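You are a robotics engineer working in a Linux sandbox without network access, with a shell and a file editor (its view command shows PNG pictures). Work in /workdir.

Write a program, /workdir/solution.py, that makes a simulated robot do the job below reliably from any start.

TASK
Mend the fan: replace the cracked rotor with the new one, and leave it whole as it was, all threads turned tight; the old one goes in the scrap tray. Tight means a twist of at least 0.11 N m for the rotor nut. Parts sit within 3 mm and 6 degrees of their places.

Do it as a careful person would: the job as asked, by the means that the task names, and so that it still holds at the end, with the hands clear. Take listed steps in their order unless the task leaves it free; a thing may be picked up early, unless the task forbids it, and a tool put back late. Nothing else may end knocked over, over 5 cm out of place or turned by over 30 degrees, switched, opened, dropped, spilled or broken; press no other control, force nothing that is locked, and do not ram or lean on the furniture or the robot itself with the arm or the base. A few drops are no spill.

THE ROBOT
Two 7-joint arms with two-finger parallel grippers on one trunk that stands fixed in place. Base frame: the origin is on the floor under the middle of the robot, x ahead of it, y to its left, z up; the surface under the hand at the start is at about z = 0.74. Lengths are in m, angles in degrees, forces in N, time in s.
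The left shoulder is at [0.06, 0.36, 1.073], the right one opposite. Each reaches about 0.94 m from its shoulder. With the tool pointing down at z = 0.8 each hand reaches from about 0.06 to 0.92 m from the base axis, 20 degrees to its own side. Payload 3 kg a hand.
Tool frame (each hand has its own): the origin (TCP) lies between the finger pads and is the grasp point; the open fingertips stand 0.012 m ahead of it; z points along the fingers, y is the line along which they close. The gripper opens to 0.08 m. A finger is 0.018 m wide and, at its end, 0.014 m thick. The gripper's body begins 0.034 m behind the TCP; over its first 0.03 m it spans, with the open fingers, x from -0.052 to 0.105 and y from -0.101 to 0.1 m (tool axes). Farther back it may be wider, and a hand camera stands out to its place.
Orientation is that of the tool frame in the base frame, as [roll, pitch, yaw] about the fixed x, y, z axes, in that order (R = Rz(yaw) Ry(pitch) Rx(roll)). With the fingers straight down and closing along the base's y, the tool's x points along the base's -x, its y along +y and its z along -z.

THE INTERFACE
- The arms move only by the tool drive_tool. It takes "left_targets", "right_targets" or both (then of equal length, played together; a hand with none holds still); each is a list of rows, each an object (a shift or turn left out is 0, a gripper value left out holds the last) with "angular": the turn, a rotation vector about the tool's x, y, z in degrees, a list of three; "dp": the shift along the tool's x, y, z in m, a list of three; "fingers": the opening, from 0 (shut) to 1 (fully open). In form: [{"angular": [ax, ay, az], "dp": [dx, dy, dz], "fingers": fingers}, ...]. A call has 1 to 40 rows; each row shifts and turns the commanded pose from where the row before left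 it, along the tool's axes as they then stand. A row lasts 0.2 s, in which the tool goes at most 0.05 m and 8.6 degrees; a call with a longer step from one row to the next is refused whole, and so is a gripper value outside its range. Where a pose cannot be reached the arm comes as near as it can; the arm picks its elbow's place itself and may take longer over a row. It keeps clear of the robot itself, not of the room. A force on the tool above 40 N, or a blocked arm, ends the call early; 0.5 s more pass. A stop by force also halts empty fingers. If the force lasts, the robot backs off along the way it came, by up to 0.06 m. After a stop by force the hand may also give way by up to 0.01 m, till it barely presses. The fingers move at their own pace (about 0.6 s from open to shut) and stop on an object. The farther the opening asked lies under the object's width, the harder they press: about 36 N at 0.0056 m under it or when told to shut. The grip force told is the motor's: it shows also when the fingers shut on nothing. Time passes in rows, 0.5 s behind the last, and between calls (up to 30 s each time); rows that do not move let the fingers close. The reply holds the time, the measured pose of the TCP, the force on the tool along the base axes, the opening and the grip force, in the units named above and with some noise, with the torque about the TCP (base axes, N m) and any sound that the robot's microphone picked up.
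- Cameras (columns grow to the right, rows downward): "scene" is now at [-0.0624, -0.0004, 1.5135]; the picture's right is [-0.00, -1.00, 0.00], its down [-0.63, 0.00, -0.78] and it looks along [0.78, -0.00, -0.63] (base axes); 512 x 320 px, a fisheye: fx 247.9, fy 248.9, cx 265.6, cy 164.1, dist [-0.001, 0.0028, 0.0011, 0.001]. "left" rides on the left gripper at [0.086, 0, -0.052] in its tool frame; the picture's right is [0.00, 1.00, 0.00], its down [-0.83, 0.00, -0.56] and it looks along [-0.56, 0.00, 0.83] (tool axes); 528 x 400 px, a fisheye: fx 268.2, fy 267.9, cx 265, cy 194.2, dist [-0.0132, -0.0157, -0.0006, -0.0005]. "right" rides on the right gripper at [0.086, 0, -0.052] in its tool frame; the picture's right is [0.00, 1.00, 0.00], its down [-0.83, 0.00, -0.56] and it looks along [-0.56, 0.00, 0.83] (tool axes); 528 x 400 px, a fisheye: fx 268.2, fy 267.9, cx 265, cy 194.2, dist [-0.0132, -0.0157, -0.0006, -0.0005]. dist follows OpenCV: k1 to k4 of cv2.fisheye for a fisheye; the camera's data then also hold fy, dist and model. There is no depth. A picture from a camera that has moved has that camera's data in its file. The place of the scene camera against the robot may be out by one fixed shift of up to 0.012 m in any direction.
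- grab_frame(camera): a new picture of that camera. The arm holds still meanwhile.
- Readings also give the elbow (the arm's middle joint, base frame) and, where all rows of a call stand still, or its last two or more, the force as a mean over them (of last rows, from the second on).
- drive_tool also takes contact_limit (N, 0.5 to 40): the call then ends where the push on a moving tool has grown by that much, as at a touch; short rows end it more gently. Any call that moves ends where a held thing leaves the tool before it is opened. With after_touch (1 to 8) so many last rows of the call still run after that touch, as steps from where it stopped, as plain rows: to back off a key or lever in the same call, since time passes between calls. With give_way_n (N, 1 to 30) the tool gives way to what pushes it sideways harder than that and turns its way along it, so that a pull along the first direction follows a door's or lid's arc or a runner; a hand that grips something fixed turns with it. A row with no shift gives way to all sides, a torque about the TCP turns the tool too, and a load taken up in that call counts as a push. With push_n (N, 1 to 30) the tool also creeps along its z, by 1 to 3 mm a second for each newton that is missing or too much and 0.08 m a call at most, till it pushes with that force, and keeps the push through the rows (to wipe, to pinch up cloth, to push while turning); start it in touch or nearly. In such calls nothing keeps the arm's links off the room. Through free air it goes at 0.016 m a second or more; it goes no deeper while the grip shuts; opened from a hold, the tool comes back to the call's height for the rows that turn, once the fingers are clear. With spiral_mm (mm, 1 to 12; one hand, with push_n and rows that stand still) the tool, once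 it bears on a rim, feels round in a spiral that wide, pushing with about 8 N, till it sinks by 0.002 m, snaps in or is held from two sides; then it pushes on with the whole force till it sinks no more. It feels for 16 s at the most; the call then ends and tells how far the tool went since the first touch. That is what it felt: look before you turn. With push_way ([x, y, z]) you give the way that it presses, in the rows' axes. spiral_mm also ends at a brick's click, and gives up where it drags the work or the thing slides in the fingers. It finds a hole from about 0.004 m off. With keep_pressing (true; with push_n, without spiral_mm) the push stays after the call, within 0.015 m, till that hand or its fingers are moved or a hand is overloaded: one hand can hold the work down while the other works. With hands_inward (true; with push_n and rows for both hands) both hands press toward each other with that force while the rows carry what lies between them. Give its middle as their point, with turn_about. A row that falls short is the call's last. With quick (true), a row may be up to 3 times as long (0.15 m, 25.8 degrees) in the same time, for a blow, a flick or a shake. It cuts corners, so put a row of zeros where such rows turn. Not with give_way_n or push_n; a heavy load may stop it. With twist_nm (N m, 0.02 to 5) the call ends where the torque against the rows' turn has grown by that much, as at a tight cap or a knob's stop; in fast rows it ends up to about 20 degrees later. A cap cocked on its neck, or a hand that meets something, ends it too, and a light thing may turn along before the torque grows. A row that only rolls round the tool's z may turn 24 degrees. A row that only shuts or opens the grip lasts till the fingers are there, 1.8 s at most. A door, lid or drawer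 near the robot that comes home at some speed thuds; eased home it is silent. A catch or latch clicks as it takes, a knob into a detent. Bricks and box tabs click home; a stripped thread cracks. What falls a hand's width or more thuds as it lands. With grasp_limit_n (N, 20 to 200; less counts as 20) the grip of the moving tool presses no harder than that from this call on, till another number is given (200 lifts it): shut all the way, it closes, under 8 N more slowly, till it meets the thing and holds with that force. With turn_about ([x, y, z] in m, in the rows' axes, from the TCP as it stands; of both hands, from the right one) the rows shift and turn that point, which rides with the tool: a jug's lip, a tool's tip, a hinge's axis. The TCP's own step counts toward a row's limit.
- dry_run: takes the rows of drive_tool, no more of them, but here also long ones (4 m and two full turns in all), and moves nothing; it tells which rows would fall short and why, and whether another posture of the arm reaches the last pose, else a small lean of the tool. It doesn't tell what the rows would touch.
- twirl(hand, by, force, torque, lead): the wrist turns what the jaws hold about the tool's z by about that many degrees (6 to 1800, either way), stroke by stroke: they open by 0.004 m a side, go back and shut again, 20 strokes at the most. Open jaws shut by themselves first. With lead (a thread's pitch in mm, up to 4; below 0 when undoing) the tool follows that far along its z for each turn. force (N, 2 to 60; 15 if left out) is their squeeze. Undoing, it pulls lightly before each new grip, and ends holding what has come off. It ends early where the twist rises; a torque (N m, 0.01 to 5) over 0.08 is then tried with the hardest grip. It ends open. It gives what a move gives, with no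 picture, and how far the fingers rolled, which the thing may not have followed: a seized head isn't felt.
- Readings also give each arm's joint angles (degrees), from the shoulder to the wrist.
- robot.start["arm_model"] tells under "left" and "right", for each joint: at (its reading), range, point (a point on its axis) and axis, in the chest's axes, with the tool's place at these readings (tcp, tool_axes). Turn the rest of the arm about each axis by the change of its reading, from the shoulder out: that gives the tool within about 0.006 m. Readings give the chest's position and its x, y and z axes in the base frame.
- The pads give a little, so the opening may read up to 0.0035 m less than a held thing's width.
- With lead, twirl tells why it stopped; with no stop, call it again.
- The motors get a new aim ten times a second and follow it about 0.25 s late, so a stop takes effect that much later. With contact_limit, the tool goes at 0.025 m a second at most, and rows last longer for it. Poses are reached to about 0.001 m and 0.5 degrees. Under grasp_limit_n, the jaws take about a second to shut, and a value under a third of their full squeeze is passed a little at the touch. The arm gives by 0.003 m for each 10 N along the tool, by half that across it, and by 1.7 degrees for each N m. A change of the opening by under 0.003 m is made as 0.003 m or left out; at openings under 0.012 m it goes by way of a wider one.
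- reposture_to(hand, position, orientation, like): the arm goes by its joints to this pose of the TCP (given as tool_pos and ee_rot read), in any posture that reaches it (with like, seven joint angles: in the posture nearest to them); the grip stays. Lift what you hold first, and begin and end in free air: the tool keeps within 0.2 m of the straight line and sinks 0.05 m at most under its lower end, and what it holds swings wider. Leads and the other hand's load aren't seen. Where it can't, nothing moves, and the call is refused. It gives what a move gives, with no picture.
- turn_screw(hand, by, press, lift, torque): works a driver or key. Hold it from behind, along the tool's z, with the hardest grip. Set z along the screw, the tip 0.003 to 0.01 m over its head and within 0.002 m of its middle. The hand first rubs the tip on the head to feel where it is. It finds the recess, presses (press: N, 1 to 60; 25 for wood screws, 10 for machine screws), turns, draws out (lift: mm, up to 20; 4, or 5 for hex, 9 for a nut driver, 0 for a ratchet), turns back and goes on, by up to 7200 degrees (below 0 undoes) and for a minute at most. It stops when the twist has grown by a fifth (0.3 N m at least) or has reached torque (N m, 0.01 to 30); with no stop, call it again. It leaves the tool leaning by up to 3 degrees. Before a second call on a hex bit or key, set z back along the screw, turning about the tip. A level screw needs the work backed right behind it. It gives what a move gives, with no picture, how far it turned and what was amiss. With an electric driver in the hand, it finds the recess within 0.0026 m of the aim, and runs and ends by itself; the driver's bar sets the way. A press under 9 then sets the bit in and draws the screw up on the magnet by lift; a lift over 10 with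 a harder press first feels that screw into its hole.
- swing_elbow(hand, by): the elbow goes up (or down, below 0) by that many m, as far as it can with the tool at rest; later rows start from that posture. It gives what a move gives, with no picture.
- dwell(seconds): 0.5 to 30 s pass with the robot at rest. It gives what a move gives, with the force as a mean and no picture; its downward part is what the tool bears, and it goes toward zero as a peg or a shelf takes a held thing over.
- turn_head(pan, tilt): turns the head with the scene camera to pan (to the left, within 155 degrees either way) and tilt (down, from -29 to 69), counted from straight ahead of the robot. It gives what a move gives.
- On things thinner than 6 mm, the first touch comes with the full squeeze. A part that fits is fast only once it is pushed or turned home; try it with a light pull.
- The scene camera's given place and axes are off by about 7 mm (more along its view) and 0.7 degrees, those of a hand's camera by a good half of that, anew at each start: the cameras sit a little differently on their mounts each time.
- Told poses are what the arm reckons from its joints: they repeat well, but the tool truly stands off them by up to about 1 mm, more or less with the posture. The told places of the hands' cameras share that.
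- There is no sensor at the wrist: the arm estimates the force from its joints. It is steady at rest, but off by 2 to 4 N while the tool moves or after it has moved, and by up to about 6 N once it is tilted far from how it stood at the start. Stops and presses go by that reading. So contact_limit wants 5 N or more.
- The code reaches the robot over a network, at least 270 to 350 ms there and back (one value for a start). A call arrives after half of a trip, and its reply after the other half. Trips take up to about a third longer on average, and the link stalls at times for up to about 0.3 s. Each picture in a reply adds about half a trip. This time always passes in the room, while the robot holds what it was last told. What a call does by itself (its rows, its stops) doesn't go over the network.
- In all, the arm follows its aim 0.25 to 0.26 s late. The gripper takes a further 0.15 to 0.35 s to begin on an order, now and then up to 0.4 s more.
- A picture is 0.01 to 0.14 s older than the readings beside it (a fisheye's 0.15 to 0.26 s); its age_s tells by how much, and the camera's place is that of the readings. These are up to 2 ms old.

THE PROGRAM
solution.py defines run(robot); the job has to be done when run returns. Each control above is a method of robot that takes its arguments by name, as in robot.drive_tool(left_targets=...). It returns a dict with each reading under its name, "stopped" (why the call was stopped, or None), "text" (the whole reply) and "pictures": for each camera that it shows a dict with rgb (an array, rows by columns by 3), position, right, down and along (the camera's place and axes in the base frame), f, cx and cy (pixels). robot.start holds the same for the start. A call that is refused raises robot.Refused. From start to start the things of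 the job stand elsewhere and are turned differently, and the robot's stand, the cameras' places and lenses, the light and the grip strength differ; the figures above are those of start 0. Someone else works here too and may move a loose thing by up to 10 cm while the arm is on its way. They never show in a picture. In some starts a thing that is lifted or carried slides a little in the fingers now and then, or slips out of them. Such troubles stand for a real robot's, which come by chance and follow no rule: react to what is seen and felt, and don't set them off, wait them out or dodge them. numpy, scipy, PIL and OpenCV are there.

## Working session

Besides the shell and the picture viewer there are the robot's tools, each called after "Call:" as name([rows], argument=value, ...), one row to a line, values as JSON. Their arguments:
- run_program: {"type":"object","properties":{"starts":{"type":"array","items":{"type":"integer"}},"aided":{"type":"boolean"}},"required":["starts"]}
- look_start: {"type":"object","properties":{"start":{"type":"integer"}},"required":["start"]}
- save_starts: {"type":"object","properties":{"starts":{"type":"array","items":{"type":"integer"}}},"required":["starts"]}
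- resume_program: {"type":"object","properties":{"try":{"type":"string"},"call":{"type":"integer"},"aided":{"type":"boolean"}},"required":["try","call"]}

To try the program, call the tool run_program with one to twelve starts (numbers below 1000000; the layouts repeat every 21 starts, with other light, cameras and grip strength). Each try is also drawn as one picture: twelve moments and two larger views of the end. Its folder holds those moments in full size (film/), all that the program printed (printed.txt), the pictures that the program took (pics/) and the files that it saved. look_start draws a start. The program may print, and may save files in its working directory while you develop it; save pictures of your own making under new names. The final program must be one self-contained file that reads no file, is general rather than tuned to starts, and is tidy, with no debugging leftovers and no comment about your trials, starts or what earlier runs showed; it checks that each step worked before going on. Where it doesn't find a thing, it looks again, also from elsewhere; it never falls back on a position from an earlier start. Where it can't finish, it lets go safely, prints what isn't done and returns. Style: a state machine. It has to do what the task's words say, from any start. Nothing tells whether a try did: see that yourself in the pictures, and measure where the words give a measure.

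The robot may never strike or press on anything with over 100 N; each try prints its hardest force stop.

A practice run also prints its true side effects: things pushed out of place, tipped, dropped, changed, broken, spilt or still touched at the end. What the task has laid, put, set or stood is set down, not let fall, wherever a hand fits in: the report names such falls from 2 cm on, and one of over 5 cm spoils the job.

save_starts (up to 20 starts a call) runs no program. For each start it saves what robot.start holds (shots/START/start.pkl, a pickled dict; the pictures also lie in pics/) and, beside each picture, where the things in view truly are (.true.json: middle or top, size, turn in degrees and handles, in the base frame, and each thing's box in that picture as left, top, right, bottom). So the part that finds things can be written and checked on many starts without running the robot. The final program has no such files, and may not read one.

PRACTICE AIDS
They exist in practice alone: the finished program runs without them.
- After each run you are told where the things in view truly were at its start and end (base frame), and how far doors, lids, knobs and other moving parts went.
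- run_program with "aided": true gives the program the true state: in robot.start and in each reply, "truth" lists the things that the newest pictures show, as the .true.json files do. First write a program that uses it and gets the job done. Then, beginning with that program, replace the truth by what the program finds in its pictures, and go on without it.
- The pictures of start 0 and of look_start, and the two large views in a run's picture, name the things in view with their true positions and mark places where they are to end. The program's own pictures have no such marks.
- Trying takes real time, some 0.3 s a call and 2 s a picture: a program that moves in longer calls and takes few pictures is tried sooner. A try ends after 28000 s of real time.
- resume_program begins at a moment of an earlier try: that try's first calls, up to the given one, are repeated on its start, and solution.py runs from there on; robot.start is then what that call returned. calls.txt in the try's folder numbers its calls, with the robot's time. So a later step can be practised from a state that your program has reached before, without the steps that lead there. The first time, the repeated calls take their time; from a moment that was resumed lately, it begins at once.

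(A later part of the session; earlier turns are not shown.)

Call:
run_program(starts=[146,147,148,149,151,152,153,156,158,160,161,162])

```text
start 146: the program ran to its end; ended at 1094 s after 356 calls; force stops 0; side effects: none; picture: runs/036_start146/film.png
truly, at the start (base frame, m): new rotor middle [0.78, -0.007, 0.754], turned -71.0 degrees; front fan guard middle [0.699, 0.2, 0.901], turned -90.0 degrees; rotor nut middle [0.71, 0.2, 0.891], turned -90.0 degrees; guard clip middle [0.611, 0.2, 0.89], turned -90.0 degrees; guard clip middle [0.76, 0.114, 0.89], turned -90.0 degrees; guard clip middle [0.76, 0.286, 0.89], turned -90.0 degrees; cracked rotor middle [0.71, 0.193, 0.866], turned -90.0 degrees; scrap tray top [0.805, -0.2, 0.744], turned -90.0 degrees; little desk fan middle [0.699, 0.2, 0.816], turned -90.0 degrees; scrap tray middle [0.805, -0.2, 0.752], turned -90.0 degrees
truly, at the end (base frame, m): new rotor middle [0.709, 0.193, 0.866], turned -90.0 degrees; front fan guard middle [0.698, 0.2, 0.901], turned -91.0 degrees; rotor nut middle [0.709, 0.2, 0.891], turned -177.0 degrees; guard clip middle [0.61, 0.201, 0.89], turned -70.0 degrees; guard clip middle [0.757, 0.113, 0.89], turned -89.0 degrees; guard clip middle [0.76, 0.285, 0.89], turned 90.0 degrees; cracked rotor middle [0.797, -0.203, 0.758], turned -165.0 degrees; scrap tray top [0.805, -0.2, 0.744], turned -90.0 degrees; little desk fan middle [0.699, 0.2, 0.816], turned -91.0 degrees
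The fan is mended and the cracked rotor is in the tray.

start 147: the program ran to its end; ended at 1479 s after 464 calls; force stops 0; side effects: none; picture: runs/036_start147/film.png
truly, at the start (base frame, m): new rotor middle [0.751, -0.03, 0.754], turned 89.0 degrees; front fan guard middle [0.699, 0.15, 0.901], turned -90.0 degrees; rotor nut middle [0.71, 0.15, 0.891], turned -90.0 degrees; guard clip middle [0.611, 0.15, 0.89], turned -90.0 degrees; guard clip middle [0.76, 0.064, 0.89], turned -90.0 degrees; guard clip middle [0.76, 0.236, 0.89], turned -90.0 degrees; cracked rotor middle [0.71, 0.143, 0.866], turned -90.0 degrees; scrap tray top [0.805, -0.25, 0.744], turned -90.0 degrees; little desk fan middle [0.699, 0.15, 0.816], turned -90.0 degrees
truly, at the end (base frame, m): new rotor middle [0.585, -0.063, 0.754], turned 45.0 degrees; front fan guard middle [0.697, 0.149, 0.901], turned -89.0 degrees; rotor nut middle [0.709, 0.151, 0.891], turned -89.0 degrees; guard clip middle [0.762, 0.592, 0.749], turned -60.0 degrees; guard clip middle [0.757, 0.314, 0.749], turned -58.0 degrees; cracked rotor middle [0.709, 0.143, 0.866], turned -89.0 degrees; scrap tray top [0.805, -0.25, 0.744], turned -90.0 degrees; little desk fan middle [0.699, 0.15, 0.816], turned -89.0 degrees
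While trying to pull the clips off: the clip slipped out of the fingers.
While trying to pull the clips off: the clip slipped out of the fingers.
While trying to pull the clips off: the clip does not stand upright.
While trying to pull the clips off: the clip slipped out of the fingers.
While trying to pull the clips off: the fingers missed the clip.
While trying to pull the clips off: the left arm stopped: out of reach.
While trying to pull the clips off: the clip is out of reach.
While trying to pull the clips off: the guard slipped out of the fingers.
Not done: pull the clips off; lift the guard off; take the nut off; take the cracked rotor off; put the new rotor on; turn the nut on tight; put the guard back; press the clips home; lay the cracked rotor in the scrap tray.

start 148: the program ran to its end; ended at 1147 s after 360 calls; force stops 0; side effects: none; picture: runs/036_start148/film.png
truly, at the start (base frame, m): new rotor middle [0.775, -0.111, 0.754], turned 13.0 degrees; front fan guard middle [0.749, 0.1, 0.901], turned -90.0 degrees; rotor nut middle [0.76, 0.1, 0.891], turned -90.0 degrees; guard clip middle [0.661, 0.1, 0.89], turned -90.0 degrees; guard clip middle [0.81, 0.014, 0.89], turned -90.0 degrees; guard clip middle [0.81, 0.186, 0.89], turned -90.0 degrees; cracked rotor middle [0.76, 0.093, 0.866], turned -90.0 degrees; scrap tray top [0.855, -0.3, 0.744], turned -90.0 degrees; little desk fan middle [0.749, 0.1, 0.816], turned -90.0 degrees
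truly, at the end (base frame, m): new rotor middle [0.76, 0.094, 0.866], turned -90.0 degrees; front fan guard middle [0.748, 0.1, 0.901], turned -90.0 degrees; rotor nut middle [0.76, 0.101, 0.891], turned -32.0 degrees; guard clip middle [0.661, 0.1, 0.89], turned 111.0 degrees; guard clip middle [0.81, 0.016, 0.89], turned -42.0 degrees; guard clip middle [0.808, 0.187, 0.89], turned -75.0 degrees; cracked rotor middle [0.851, -0.307, 0.758], turned -120.0 degrees; scrap tray top [0.855, -0.3, 0.744], turned -90.0 degrees
While trying to put the new rotor on: the new rotor is no longer where it was.
The fan is mended and the cracked rotor is in the tray.

start 149: the program ran to its end; ended at 1139 s after 371 calls; force stops 0; side effects: none; picture: runs/036_start149/film.png
truly, at the start (base frame, m): new rotor middle [0.755, -0.098, 0.754], turned 177.0 degrees; front fan guard middle [0.699, 0.1, 0.901], turned -90.0 degrees; rotor nut middle [0.71, 0.1, 0.891], turned -90.0 degrees; guard clip middle [0.611, 0.1, 0.89], turned -90.0 degrees; guard clip middle [0.76, 0.014, 0.89], turned -90.0 degrees; guard clip middle [0.76, 0.186, 0.89], turned -90.0 degrees; cracked rotor middle [0.71, 0.093, 0.866], turned -90.0 degrees; scrap tray top [0.805, -0.3, 0.744], turned -90.0 degrees; little desk fan middle [0.699, 0.1, 0.816], turned -90.0 degrees; scrap tray middle [0.805, -0.3, 0.752], turned -90.0 degrees
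truly, at the end (base frame, m): new rotor middle [0.705, 0.103, 0.866], turned 150.0 degrees; front fan guard middle [0.699, 0.1, 0.901], turned -90.0 degrees; rotor nut middle [0.711, 0.1, 0.891], turned -178.0 degrees; guard clip middle [0.612, 0.099, 0.89], turned -75.0 degrees; guard clip middle [0.761, 0.014, 0.89], turned -72.0 degrees; guard clip middle [0.76, 0.186, 0.89], turned 93.0 degrees; cracked rotor middle [0.801, -0.308, 0.758], turned -120.0 degrees; scrap tray top [0.805, -0.3, 0.744], turned -90.0 degrees; scrap tray middle [0.805, -0.3, 0.752], turned -90.0 degrees
While trying to bring the new rotor within reach: the new rotor is no longer where it was.
The fan is mended and the cracked rotor is in the tray.

start 151: the program ran to its end; ended at 1195 s after 386 calls; force stops 0; side effects: none; picture: runs/036_start151/film.png
truly, at the start (base frame, m): new rotor middle [0.896, 0.136, 0.754], turned 177.0 degrees; front fan guard middle [0.699, 0.25, 0.901], turned -90.0 degrees; rotor nut middle [0.71, 0.25, 0.891], turned -90.0 degrees; guard clip middle [0.611, 0.25, 0.89], turned -90.0 degrees; guard clip middle [0.76, 0.164, 0.89], turned -90.0 degrees; guard clip middle [0.76, 0.336, 0.89], turned -90.0 degrees; cracked rotor middle [0.71, 0.243, 0.866], turned -90.0 degrees; scrap tray top [0.805, -0.15, 0.744], turned -90.0 degrees; little desk fan middle [0.699, 0.25, 0.816], turned -90.0 degrees; scrap tray middle [0.805, -0.15, 0.752], turned -90.0 degrees
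truly, at the end (base frame, m): new rotor middle [0.701, 0.252, 0.866], turned 147.0 degrees; front fan guard middle [0.695, 0.249, 0.901], turned -92.0 degrees; rotor nut middle [0.707, 0.248, 0.891], turned 173.0 degrees; guard clip middle [0.608, 0.251, 0.89], turned -71.0 degrees; guard clip middle [0.754, 0.161, 0.89], turned -72.0 degrees; guard clip middle [0.759, 0.332, 0.89], turned 70.0 degrees; cracked rotor middle [0.804, -0.159, 0.758], turned -90.0 degrees; scrap tray top [0.805, -0.15, 0.744], turned -90.0 degrees; little desk fan middle [0.696, 0.249, 0.816], turned -92.0 degrees
The fan is mended and the cracked rotor is in the tray.

start 152: the program ran to its end; ended at 1062 s after 329 calls; force stops 0; side effects: none; picture: runs/036_start152/film.png
truly, at the start (base frame, m): new rotor middle [0.697, 0.005, 0.754], turned -99.0 degrees; front fan guard middle [0.699, 0.2, 0.901], turned -90.0 degrees; rotor nut middle [0.71, 0.2, 0.891], turned -90.0 degrees; guard clip middle [0.611, 0.2, 0.89], turned -90.0 degrees; guard clip middle [0.76, 0.114, 0.89], turned -90.0 degrees; guard clip middle [0.76, 0.286, 0.89], turned -90.0 degrees; cracked rotor middle [0.71, 0.193, 0.866], turned -90.0 degrees; scrap tray top [0.805, -0.2, 0.744], turned -90.0 degrees; little desk fan middle [0.699, 0.2, 0.816], turned -90.0 degrees; scrap tray middle [0.805, -0.2, 0.752], turned -90.0 degrees
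truly, at the end (base frame, m): new rotor middle [0.703, 0.204, 0.866], turned 150.0 degrees; front fan guard middle [0.697, 0.199, 0.901], turned -90.0 degrees; rotor nut middle [0.708, 0.2, 0.891], turned 5.0 degrees; guard clip middle [0.609, 0.2, 0.89], turned -69.0 degrees; guard clip middle [0.759, 0.115, 0.89], turned -84.0 degrees; guard clip middle [0.757, 0.287, 0.89], turned 47.0 degrees; cracked rotor middle [0.796, -0.203, 0.758], turned -165.0 degrees; scrap tray top [0.805, -0.2, 0.744], turned -90.0 degrees; little desk fan middle [0.698, 0.2, 0.816], turned -90.0 degrees
The fan is mended and the cracked rotor is in the tray.

start 153: the program ran to its end; ended at 1114 s after 342 calls; force stops 0; side effects: none; picture: runs/036_start153/film.png
truly, at the start (base frame, m): new rotor middle [0.695, -0.092, 0.754], turned 88.0 degrees; front fan guard middle [0.749, 0.1, 0.901], turned -90.0 degrees; rotor nut middle [0.76, 0.1, 0.891], turned -90.0 degrees; guard clip middle [0.661, 0.1, 0.89], turned -90.0 degrees; guard clip middle [0.81, 0.014, 0.89], turned -90.0 degrees; guard clip middle [0.81, 0.186, 0.89], turned -90.0 degrees; cracked rotor middle [0.76, 0.093, 0.866], turned -90.0 degrees; scrap tray top [0.855, -0.3, 0.744], turned -90.0 degrees; little desk fan middle [0.749, 0.1, 0.816], turned -90.0 degrees
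truly, at the end (base frame, m): new rotor middle [0.764, 0.1, 0.866], turned 31.0 degrees; front fan guard middle [0.748, 0.095, 0.901], turned -89.0 degrees; rotor nut middle [0.758, 0.096, 0.891], turned -14.0 degrees; guard clip middle [0.659, 0.095, 0.89], turned 110.0 degrees; guard clip middle [0.809, 0.011, 0.89], turned -60.0 degrees; guard clip middle [0.807, 0.183, 0.89], turned 107.0 degrees; cracked rotor middle [0.854, -0.307, 0.758], turned -120.0 degrees; scrap tray top [0.855, -0.3, 0.744], turned -90.0 degrees
The fan is mended and the cracked rotor is in the tray.

start 156: the program ran to its end; ended at 1086 s after 345 calls; force stops 0; side effects: none; picture: runs/036_start156/film.png
truly, at the start (base frame, m): new rotor middle [0.811, -0.11, 0.754], turned 77.0 degrees; front fan guard middle [0.699, 0.1, 0.901], turned -90.0 degrees; rotor nut middle [0.71, 0.1, 0.891], turned -90.0 degrees; guard clip middle [0.611, 0.1, 0.89], turned -90.0 degrees; guard clip middle [0.76, 0.014, 0.89], turned -90.0 degrees; guard clip middle [0.76, 0.186, 0.89], turned -90.0 degrees; cracked rotor middle [0.71, 0.093, 0.866], turned -90.0 degrees; scrap tray top [0.805, -0.3, 0.744], turned -90.0 degrees; little desk fan middle [0.699, 0.1, 0.816], turned -90.0 degrees; scrap tray middle [0.805, -0.3, 0.752], turned -90.0 degrees
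truly, at the end (base frame, m): new rotor middle [0.7, 0.098, 0.866], turned 145.0 degrees; front fan guard middle [0.695, 0.094, 0.901], turned -95.0 degrees; rotor nut middle [0.706, 0.094, 0.891], turned 179.0 degrees; guard clip middle [0.608, 0.102, 0.89], turned -115.0 degrees; guard clip middle [0.749, 0.005, 0.89], turned -114.0 degrees; guard clip middle [0.763, 0.176, 0.89], turned 24.0 degrees; cracked rotor middle [0.804, -0.308, 0.758], turned -104.0 degrees; scrap tray top [0.805, -0.3, 0.744], turned -90.0 degrees; scrap tray middle [0.805, -0.3, 0.752], turned -90.0 degrees
While trying to press the clips home: the clip is no longer where it was.
The fan is mended and the cracked rotor is in the tray.

start 158: the program ran to its end; ended at 1100 s after 355 calls; force stops 0; side effects: none; picture: runs/036_start158/film.png
truly, at the start (base frame, m): new rotor middle [0.804, -0.042, 0.754], turned 179.0 degrees; front fan guard middle [0.749, 0.15, 0.901], turned -90.0 degrees; rotor nut middle [0.76, 0.15, 0.891], turned -90.0 degrees; guard clip middle [0.661, 0.15, 0.89], turned -90.0 degrees; guard clip middle [0.81, 0.064, 0.89], turned -90.0 degrees; guard clip middle [0.81, 0.236, 0.89], turned -90.0 degrees; cracked rotor middle [0.76, 0.143, 0.866], turned -90.0 degrees; scrap tray top [0.855, -0.25, 0.744], turned -90.0 degrees; little desk fan middle [0.749, 0.15, 0.816], turned -90.0 degrees; scrap tray middle [0.855, -0.25, 0.752], turned -90.0 degrees
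truly, at the end (base frame, m): new rotor middle [0.753, 0.152, 0.866], turned 151.0 degrees; front fan guard middle [0.748, 0.148, 0.901], turned -89.0 degrees; rotor nut middle [0.759, 0.148, 0.891], turned -23.0 degrees; guard clip middle [0.66, 0.145, 0.89], turned -81.0 degrees; guard clip middle [0.811, 0.064, 0.89], turned -71.0 degrees; guard clip middle [0.806, 0.236, 0.89], turned 44.0 degrees; cracked rotor middle [0.848, -0.253, 0.758], turned -165.0 degrees; scrap tray top [0.855, -0.25, 0.744], turned -90.0 degrees
The fan is mended and the cracked rotor is in the tray.

start 160: the program ran to its end; ended at 1069 s after 352 calls; force stops 0; side effects: none; picture: runs/036_start160/film.png
truly, at the start (base frame, m): new rotor middle [0.745, 0.056, 0.754], turned -79.0 degrees; front fan guard middle [0.749, 0.25, 0.901], turned -90.0 degrees; rotor nut middle [0.76, 0.25, 0.891], turned -90.0 degrees; guard clip middle [0.661, 0.25, 0.89], turned -90.0 degrees; guard clip middle [0.81, 0.164, 0.89], turned -90.0 degrees; guard clip middle [0.81, 0.336, 0.89], turned -90.0 degrees; cracked rotor middle [0.76, 0.243, 0.866], turned -90.0 degrees; scrap tray top [0.855, -0.15, 0.744], turned -90.0 degrees; little desk fan middle [0.749, 0.25, 0.816], turned -90.0 degrees
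truly, at the end (base frame, m): new rotor middle [0.757, 0.24, 0.866], turned -90.0 degrees; front fan guard middle [0.747, 0.247, 0.901], turned -91.0 degrees; rotor nut middle [0.758, 0.248, 0.891], turned 179.0 degrees; guard clip middle [0.659, 0.249, 0.89], turned -69.0 degrees; guard clip middle [0.806, 0.161, 0.89], turned -74.0 degrees; guard clip middle [0.808, 0.332, 0.89], turned -110.0 degrees; cracked rotor middle [0.859, -0.157, 0.758], turned -60.0 degrees; scrap tray top [0.855, -0.15, 0.744], turned -90.0 degrees; little desk fan middle [0.747, 0.248, 0.816], turned -91.0 degrees
The fan is mended and the cracked rotor is in the tray.

start 161: the program ran to its end; ended at 1098 s after 344 calls; force stops 0; side effects: none; picture: runs/036_start161/film.png
truly, at the start (base frame, m): new rotor middle [0.707, -0.008, 0.754], turned -20.0 degrees; front fan guard middle [0.699, 0.2, 0.901], turned -90.0 degrees; rotor nut middle [0.71, 0.2, 0.891], turned -90.0 degrees; guard clip middle [0.611, 0.2, 0.89], turned -90.0 degrees; guard clip middle [0.76, 0.114, 0.89], turned -90.0 degrees; guard clip middle [0.76, 0.286, 0.89], turned -90.0 degrees; cracked rotor middle [0.71, 0.193, 0.866], turned -90.0 degrees; scrap tray top [0.805, -0.2, 0.744], turned -90.0 degrees; little desk fan middle [0.699, 0.2, 0.816], turned -90.0 degrees
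truly, at the end (base frame, m): new rotor middle [0.704, 0.192, 0.866], turned -88.0 degrees; front fan guard middle [0.693, 0.199, 0.901], turned -89.0 degrees; rotor nut middle [0.703, 0.199, 0.891], turned -179.0 degrees; guard clip middle [0.604, 0.197, 0.89], turned -65.0 degrees; guard clip middle [0.755, 0.115, 0.89], turned -86.0 degrees; guard clip middle [0.75, 0.286, 0.89], turned -121.0 degrees; cracked rotor middle [0.798, -0.202, 0.758], turned -164.0 degrees; scrap tray top [0.805, -0.2, 0.744], turned -90.0 degrees; little desk fan middle [0.692, 0.199, 0.816], turned -89.0 degrees
While trying to put the new rotor on: the new rotor is no longer where it was.
The fan is mended and the cracked rotor is in the tray.

start 162: the program ran to its end; ended at 1134 s after 367 calls; force stops 0; side effects: none; picture: runs/036_start162/film.png
truly, at the start (base frame, m): new rotor middle [0.716, -0.016, 0.754], turned 98.0 degrees; front fan guard middle [0.749, 0.2, 0.901], turned -90.0 degrees; rotor nut middle [0.76, 0.2, 0.891], turned -90.0 degrees; guard clip middle [0.661, 0.2, 0.89], turned -90.0 degrees; guard clip middle [0.81, 0.114, 0.89], turned -90.0 degrees; guard clip middle [0.81, 0.286, 0.89], turned -90.0 degrees; cracked rotor middle [0.76, 0.193, 0.866], turned -90.0 degrees; scrap tray top [0.855, -0.2, 0.744], turned -90.0 degrees; scrap tray middle [0.855, -0.2, 0.752], turned -90.0 degrees
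truly, at the end (base frame, m): new rotor middle [0.753, 0.204, 0.866], turned 150.0 degrees; front fan guard middle [0.748, 0.2, 0.901], turned -91.0 degrees; rotor nut middle [0.759, 0.2, 0.891], turned -21.0 degrees; guard clip middle [0.66, 0.201, 0.89], turned -84.0 degrees; guard clip middle [0.808, 0.114, 0.89], turned -74.0 degrees; guard clip middle [0.809, 0.286, 0.89], turned 73.0 degrees; cracked rotor middle [0.851, -0.196, 0.758], turned 120.0 degrees; scrap tray top [0.855, -0.2, 0.744], turned -90.0 degrees; little desk fan middle [0.748, 0.2, 0.816], turned -90.0 degrees
The fan is mended and the cracked rotor is in the tray.
```

View /workdir/runs/036_start147/film.png

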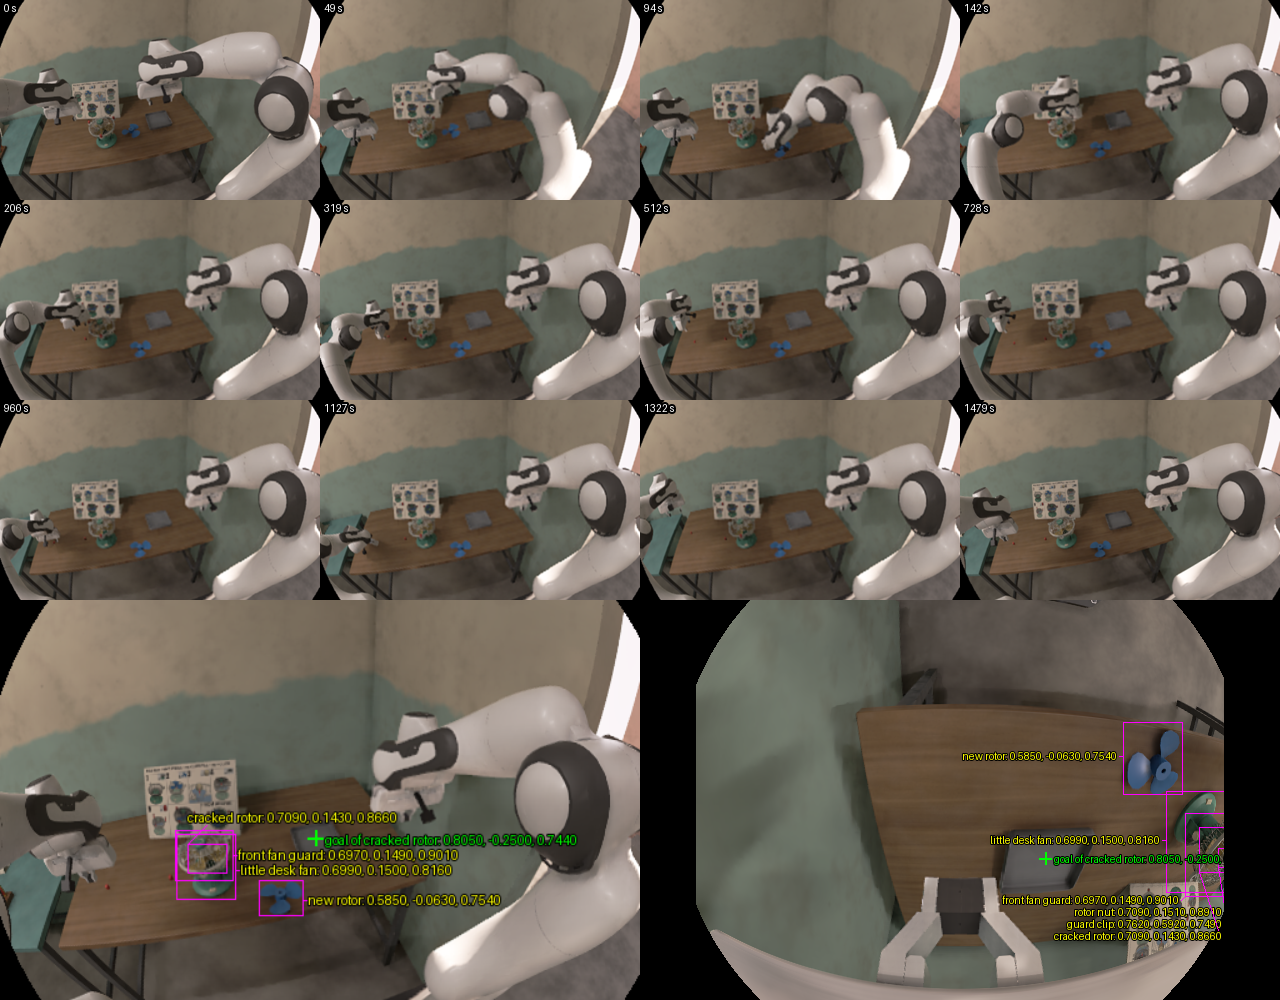

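```bash
cd /workdir && cat tools/cl.sh tools/replay.py tools/pic.py; ls runs/036_start147 runs/036_start147/pics | head -80; head -c 1500 runs/036_start147/calls.txt
```

```text
awk -v a=$2 -v b=$3 '$1>=a&&$1<=b{printf "%s:%d:%s ", $1,$2,substr($4,1,2)}' runs/${1/\//_start}/calls.txt; echo
# replay the pictures of a run through the program (contacts are faked): j=replay('032/141',143)
src=open('/workdir/tools/fake.py').read()
exec(src[:src.index('def spot(')])
import glob
sys.path.insert(0,'/workdir/tools'); from pic import path as picpath
np.set_printoptions(suppress=True,precision=4,linewidth=200)
vt=open('/workdir/tools/vt.py').read(); exec(vt[vt.index('CAM='):vt.index('sys.path')])
def grasp(s,arm,part,w=None): arm.robot.o[arm.side]=arm.opening=w or part.kind.width
def sink(s,z,beyond=0,limit=6,step=0): s.move(s.aim.at(z)); return 0
Bench.grasp=grasp; Arm.sink=sink; Arm.bear_down=lambda s,t,f,stride:s.move(t)
class End(BaseException): pass
class RR(R):
    def __init__(s,run,last):
        s.run,s.last=run,last; s.L=[l.split() for l in open(f'/workdir/runs/{run.replace("/","_start")}/calls.txt')]
        s.g=[int(l[0]) for l in s.L if 'grab' in l[3]]; s.tw=[int(l[0]) for l in s.L if 'twirl' in l[3]]; s.call=0
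        s.P={k:V(picpath(f'{run}:{c}')).tool for k,c in (('left',1),('right',2))}; s.o={k:0.08 for k in SIGN}; s.n=s.rows=0; s.start=s.rep(); s.m=[0]*9
    def dry_run(s,**k): return {'text':''}
    def twirl(s,by,**k):
        t=s.tw.pop(0); end=not s.tw or s.tw[0]-t>8
        s.o['left']=0.029 if by<0 and end else 0.037
        return {**s.rep(),'stopped':('come off' if by<0 else 'twist') if end else ''}
def look(a):
    r=a.robot
    if not r.g or r.g[0]>r.last: raise End
    r.call=r.g.pop(0); f=picpath(f'{r.run}:{r.call}'); assert a.side in f,(f,r.call)
    v=V(f,a.mount,a.opening)
    if np.linalg.norm(v.tool.p-a.pose.p)>0.012: print('   (off track at',r.call,v.tool.p,a.pose.p,')')
    r.P[a.side]=a.pose=a.aim=v.tool; r.view=v; return v
Arm.look=look
def replay(run,last=9999,tries=8):
    j=Job(RR(run,last)); j.TRIES=tries; j.withdraw=lambda:None
    try: j.run()
    except End: pass
    return j
# pic.py cols scale run:call ...  -> view/a.png
import sys,cv2,numpy as np,glob,re
def path(spec):
    run,call=spec.split(':'); d=glob.glob(f'/workdir/runs/{run.replace("/","_start")}')[0]
    n=sum(1 for l in open(d+'/calls.txt') if 'grab_frame' in l and int(l.split()[0])<=int(call))
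    fs=sorted(f for f in glob.glob(d+'/pics/*.png') if '/000_' not in f)
    tot=sum(1 for l in open(d+'/calls.txt') if 'grab_frame' in l)
    return fs[n-1-(tot-len(fs))]
if __name__=='__main__':
    cols,S=int(sys.argv[1]),float(sys.argv[2]); ims=[]
    for s in sys.argv[3:]:
        f=path(s); print(s,f); im=cv2.resize(cv2.imread(f),(int(528*S),int(400*S))); cv2.putText(im,s,(2,14),0,0.5,(0,255,255)); ims.append(im)
    ims+=[np.zeros_like(ims[0])]*(-len(ims)%cols)
    cv2.imwrite('/workdir/view/a.png',np.vstack([np.hstack(ims[i:i+cols]) for i in range(0,len(ims),cols)]))
runs/036_start147:
calls.txt
film
film.png
pics
printed.txt
solution.py

runs/036_start147/pics:
000_left.json
000_left.png
000_right.json
000_right.png
000_scene.json
000_scene.png
001_left.json
001_left.png
002_right.json
002_right.png
006_left.json
006_left.png
008_left.json
008_left.png
011_left.json
011_left.png
013_left.json
013_left.png
016_left.json
016_left.png
020_right.json
020_right.png
023_right.json
023_right.png
025_right.json
025_right.png
028_right.json
028_right.png
030_right.json
030_right.png
033_right.json
033_right.png
036_right.json
036_right.png
039_right.json
039_right.png
044_right.json
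044_right.png
048_right.json
048_right.png
057_left.json
057_left.png
080_left.json
080_left.png
082_left.json
082_left.png
085_left.json
085_left.png
087_left.json
087_left.png
090_left.json
090_left.png
094_left.json
094_left.png
097_left.json
097_left.png
099_left.json
099_left.png
102_left.json
102_left.png
104_left.json
104_left.png
125_left.json
125_left.png
128_left.json
128_left.png
130_left.json
130_left.png
132_left.json
132_left.png
134_left.json
1 0.2 s grab_frame
2 0.7 s grab_frame
3 4.5 s drive_tool
4 7.5 s drive_tool
5 7.9 s grab_frame
6 12.1 s drive_tool
7 12.4 s grab_frame
8 16.5 s drive_tool
9 16.8 s grab_frame
10 20.8 s drive_tool
11 21.1 s grab_frame
12 25.1 s drive_tool
13 25.5 s grab_frame
14 34.3 s drive_tool
15 38.1 s drive_tool
16 38.5 s grab_frame
17 40.4 s drive_tool
18 40.8 s grab_frame
19 44.8 s drive_tool
20 45.2 s grab_frame
21 49.2 s drive_tool
22 49.6 s grab_frame
23 53.7 s drive_tool
24 54.0 s grab_frame
25 58.0 s drive_tool
26 58.4 s grab_frame
27 66.0 s drive_tool
28 66.3 s grab_frame
29 72.7 s drive_tool
30 73.0 s grab_frame
31 75.0 s drive_tool
32 77.0 s drive_tool
33 79.0 s drive_tool
34 79.4 s grab_frame
35 81.3 s drive_tool
36 88.3 s drive_tool
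37 88.7 s grab_frame
38 91.2 s drive_tool
39 94.1 s drive_tool
40 95.6 s drive_tool
41 96.8 s drive_tool
42 100.9 s drive_tool
43 104.3 s drive_tool
44 104.7 s grab_frame
45 110.4 s drive_tool
46 113.7 s drive_tool
47 114.8 s dry_run
48 116.2 s drive_tool
49 121.0 s drive_tool
50 122.9 s drive_tool
51 125.6 s drive_tool
52 127.7 s drive_tool
53 129.7 s drive_tool
54 131.0 s drive_tool
55 134.9 s drive_tool
56 137.0 s drive_tool
57 142.1 s drive_tool
58 145.0 s drive_tool
59 146.7 s dwell
60 149.7 s drive_tool
61 150.0 s grab_frame
62 155.2 s drive_tool
63 155.6 s grab_frame
64 159.6 s drive_tool
65 159.9 s grab_frame
66 163.9 s drive_tool
67 164.3 s grab_frame
68 168.4 s drive_tool
69 168.8 s grab_frame
70 181.1 s drive_tool
71 182.9 s drive_tool
7
```

```bash
cd /workdir && bash tools/cl.sh 036/147 55 464 | fold -w 220; ls runs/036_start147/pics/*.png | wc -l; grep -c grab runs/036_start147/calls.txt
```

```text
55:134:dr 56:137:dr 57:142:dr 58:145:dr 59:146:dw 60:149:dr 61:150:gr 62:155:dr 63:155:gr 64:159:dr 65:159:gr 66:163:dr 67:164:gr 68:168:dr 69:168:gr 70:181:dr 71:182:dr 72:183:gr 73:191:dr 74:191:gr 75:199:dr 76:200:gr 
77:206:dr 78:206:gr 79:214:dr 80:215:gr 81:225:dr 82:228:dr 83:229:dr 84:230:dr 85:235:dr 86:237:dr 87:239:dr 88:241:dr 89:243:dr 90:245:dr 91:246:dr 92:250:dr 93:252:dr 94:257:dr 95:259:dr 96:261:dw 97:265:dr 98:265:gr 
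99:270:dr 100:271:gr 101:275:dr 102:275:gr 103:279:dr 104:279:gr 105:283:dr 106:284:gr 107:296:dr 108:300:dr 109:300:gr 110:309:dr 111:310:gr 112:318:dr 113:319:gr 114:327:dr 115:328:gr 116:339:dr 117:340:dr 118:344:dr 1
19:346:dr 120:349:dr 121:350:gr 122:360:dr 123:360:gr 124:363:dr 125:366:dr 126:367:dr 127:369:dr 128:374:dr 129:374:gr 130:379:dr 131:379:gr 132:383:dr 133:384:gr 134:388:dr 135:388:gr 136:392:dr 137:393:gr 138:404:dr 1
39:408:dr 140:408:gr 141:417:dr 142:417:gr 143:426:dr 144:427:gr 145:435:dr 146:436:gr 147:447:dr 148:449:dr 149:453:dr 150:454:dr 151:458:dr 152:458:gr 153:468:dr 154:469:gr 155:471:dr 156:474:dr 157:475:dr 158:477:dr 1
59:482:dr 160:482:gr 161:487:dr 162:487:gr 163:491:dr 164:492:gr 165:496:dr 166:496:gr 167:500:dr 168:500:gr 169:512:dr 170:516:dr 171:516:gr 172:525:dr 173:525:gr 174:534:dr 175:534:gr 176:543:dr 177:543:gr 178:555:dr 1
79:557:dr 180:561:dr 181:563:dr 182:566:dr 183:566:gr 184:577:dr 185:577:gr 186:580:dr 187:582:dr 188:584:dr 189:585:dr 190:590:dr 191:590:gr 192:595:dr 193:596:gr 194:600:dr 195:600:gr 196:604:dr 197:604:gr 198:608:dr 1
99:609:gr 200:620:dr 201:624:dr 202:625:gr 203:634:dr 204:634:gr 205:643:dr 206:643:gr 207:652:dr 208:652:gr 209:663:dr 210:665:dr 211:670:dr 212:671:dr 213:675:dr 214:675:gr 215:685:dr 216:686:gr 217:688:dr 218:690:dr 2
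19:692:dr 220:693:dr 221:698:dr 222:698:gr 223:703:dr 224:704:gr 225:708:dr 226:708:gr 227:712:dr 228:712:gr 229:716:dr 230:717:gr 231:728:dr 232:732:dr 233:732:gr 234:741:dr 235:741:gr 236:750:dr 237:751:gr 238:759:dr 2
39:759:gr 240:771:dr 241:773:dr 242:777:dr 243:779:dr 244:782:dr 245:783:gr 246:793:dr 247:793:gr 248:796:dr 249:799:dr 250:800:dr 251:801:dr 252:806:dr 253:807:gr 254:812:dr 255:812:gr 256:816:dr 257:816:gr 258:820:dr 2
59:821:gr 260:825:dr 261:825:gr 262:837:dr 263:840:dr 264:841:gr 265:850:dr 266:850:gr 267:859:dr 268:859:gr 269:868:dr 270:868:gr 271:880:dr 272:882:dr 273:887:dr 274:888:dr 275:892:dr 276:892:gr 277:903:dr 278:903:gr 2
79:906:dr 280:909:dr 281:910:dr 282:911:dr 283:916:dr 284:917:gr 285:921:dr 286:922:gr 287:926:dr 288:926:gr 289:930:dr 290:930:gr 291:934:dr 292:935:gr 293:947:dr 294:950:dr 295:951:gr 296:959:dr 297:960:gr 298:969:dr 2
99:969:gr 300:977:dr 301:978:gr 302:989:dr 303:992:dr 304:996:dr 305:997:dr 306:1000:dr 307:1001:gr 308:1012:dr 309:1012:gr 310:1015:dr 311:1018:dr 312:1019:dr 313:1020:dr 314:1025:dr 315:1026:gr 316:1030:dr 317:1031:gr 
318:1035:dr 319:1035:gr 320:1039:dr 321:1040:gr 322:1044:dr 323:1044:gr 324:1056:dr 325:1059:dr 326:1060:gr 327:1069:dr 328:1069:gr 329:1078:dr 330:1078:gr 331:1087:dr 332:1087:gr 333:1098:dr 334:1101:dr 335:1105:dr 336:
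1106:dr 337:1110:dr 338:1110:gr 339:1121:dr 340:1121:gr 341:1123:dr 342:1126:dr 343:1128:dr 344:1129:dr 345:1134:dr 346:1135:gr 347:1139:dr 348:1140:gr 349:1144:dr 350:1144:gr 351:1148:dr 352:1149:gr 353:1153:dr 354:1153
:gr 355:1165:dr 356:1168:dr 357:1169:gr 358:1178:dr 359:1178:gr 360:1187:dr 361:1188:gr 362:1196:dr 363:1196:gr 364:1208:dr 365:1210:dr 366:1215:dr 367:1216:dr 368:1220:dr 369:1220:gr 370:1228:dr 371:1229:dw 372:1234:dr 
373:1234:gr 374:1239:dr 375:1239:gr 376:1244:dr 377:1244:gr 378:1248:dr 379:1248:gr 380:1252:dr 381:1253:gr 382:1263:dr 383:1263:gr 384:1266:dr 385:1266:gr 386:1269:dr 387:1270:gr 388:1273:dr 389:1273:gr 390:1284:dr 391:
1286:dr 392:1289:dr 393:1290:dr 394:1292:dr 395:1295:dr 396:1296:dw 397:1303:dr 398:1303:gr 399:1308:dr 400:1308:gr 401:1312:dr 402:1313:gr 403:1317:dr 404:1317:gr 405:1321:dr 406:1321:gr 407:1331:dr 408:1332:gr 409:1335
:dr 410:1335:gr 411:1338:dr 412:1338:gr 413:1341:dr 414:1342:gr 415:1355:dr 416:1355:gr 417:1360:dr 418:1361:gr 419:1365:dr 420:1365:gr 421:1369:dr 422:1369:gr 423:1373:dr 424:1374:gr 425:1384:dr 426:1384:gr 427:1387:dr 
428:1387:gr 429:1390:dr 430:1391:gr 431:1393:dr 432:1394:gr 433:1400:dr 434:1401:gr 435:1409:dr 436:1412:dr 437:1412:dr 438:1414:dr 439:1419:dr 440:1421:dr 441:1424:dr 442:1426:dr 443:1428:dr 444:1429:dr 445:1432:dr 446:
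1434:dr 447:1440:dr 448:1448:dr 449:1449:gr 450:1451:dr 451:1454:dr 452:1455:dr 453:1457:dr 454:1462:dr 455:1462:gr 456:1465:dr 457:1466:gr 458:1468:dr 459:1470:dr 460:1471:dr 461:1472:gr 462:1473:dr 463:1475:dw 464:1478
:dr 
161
158
```

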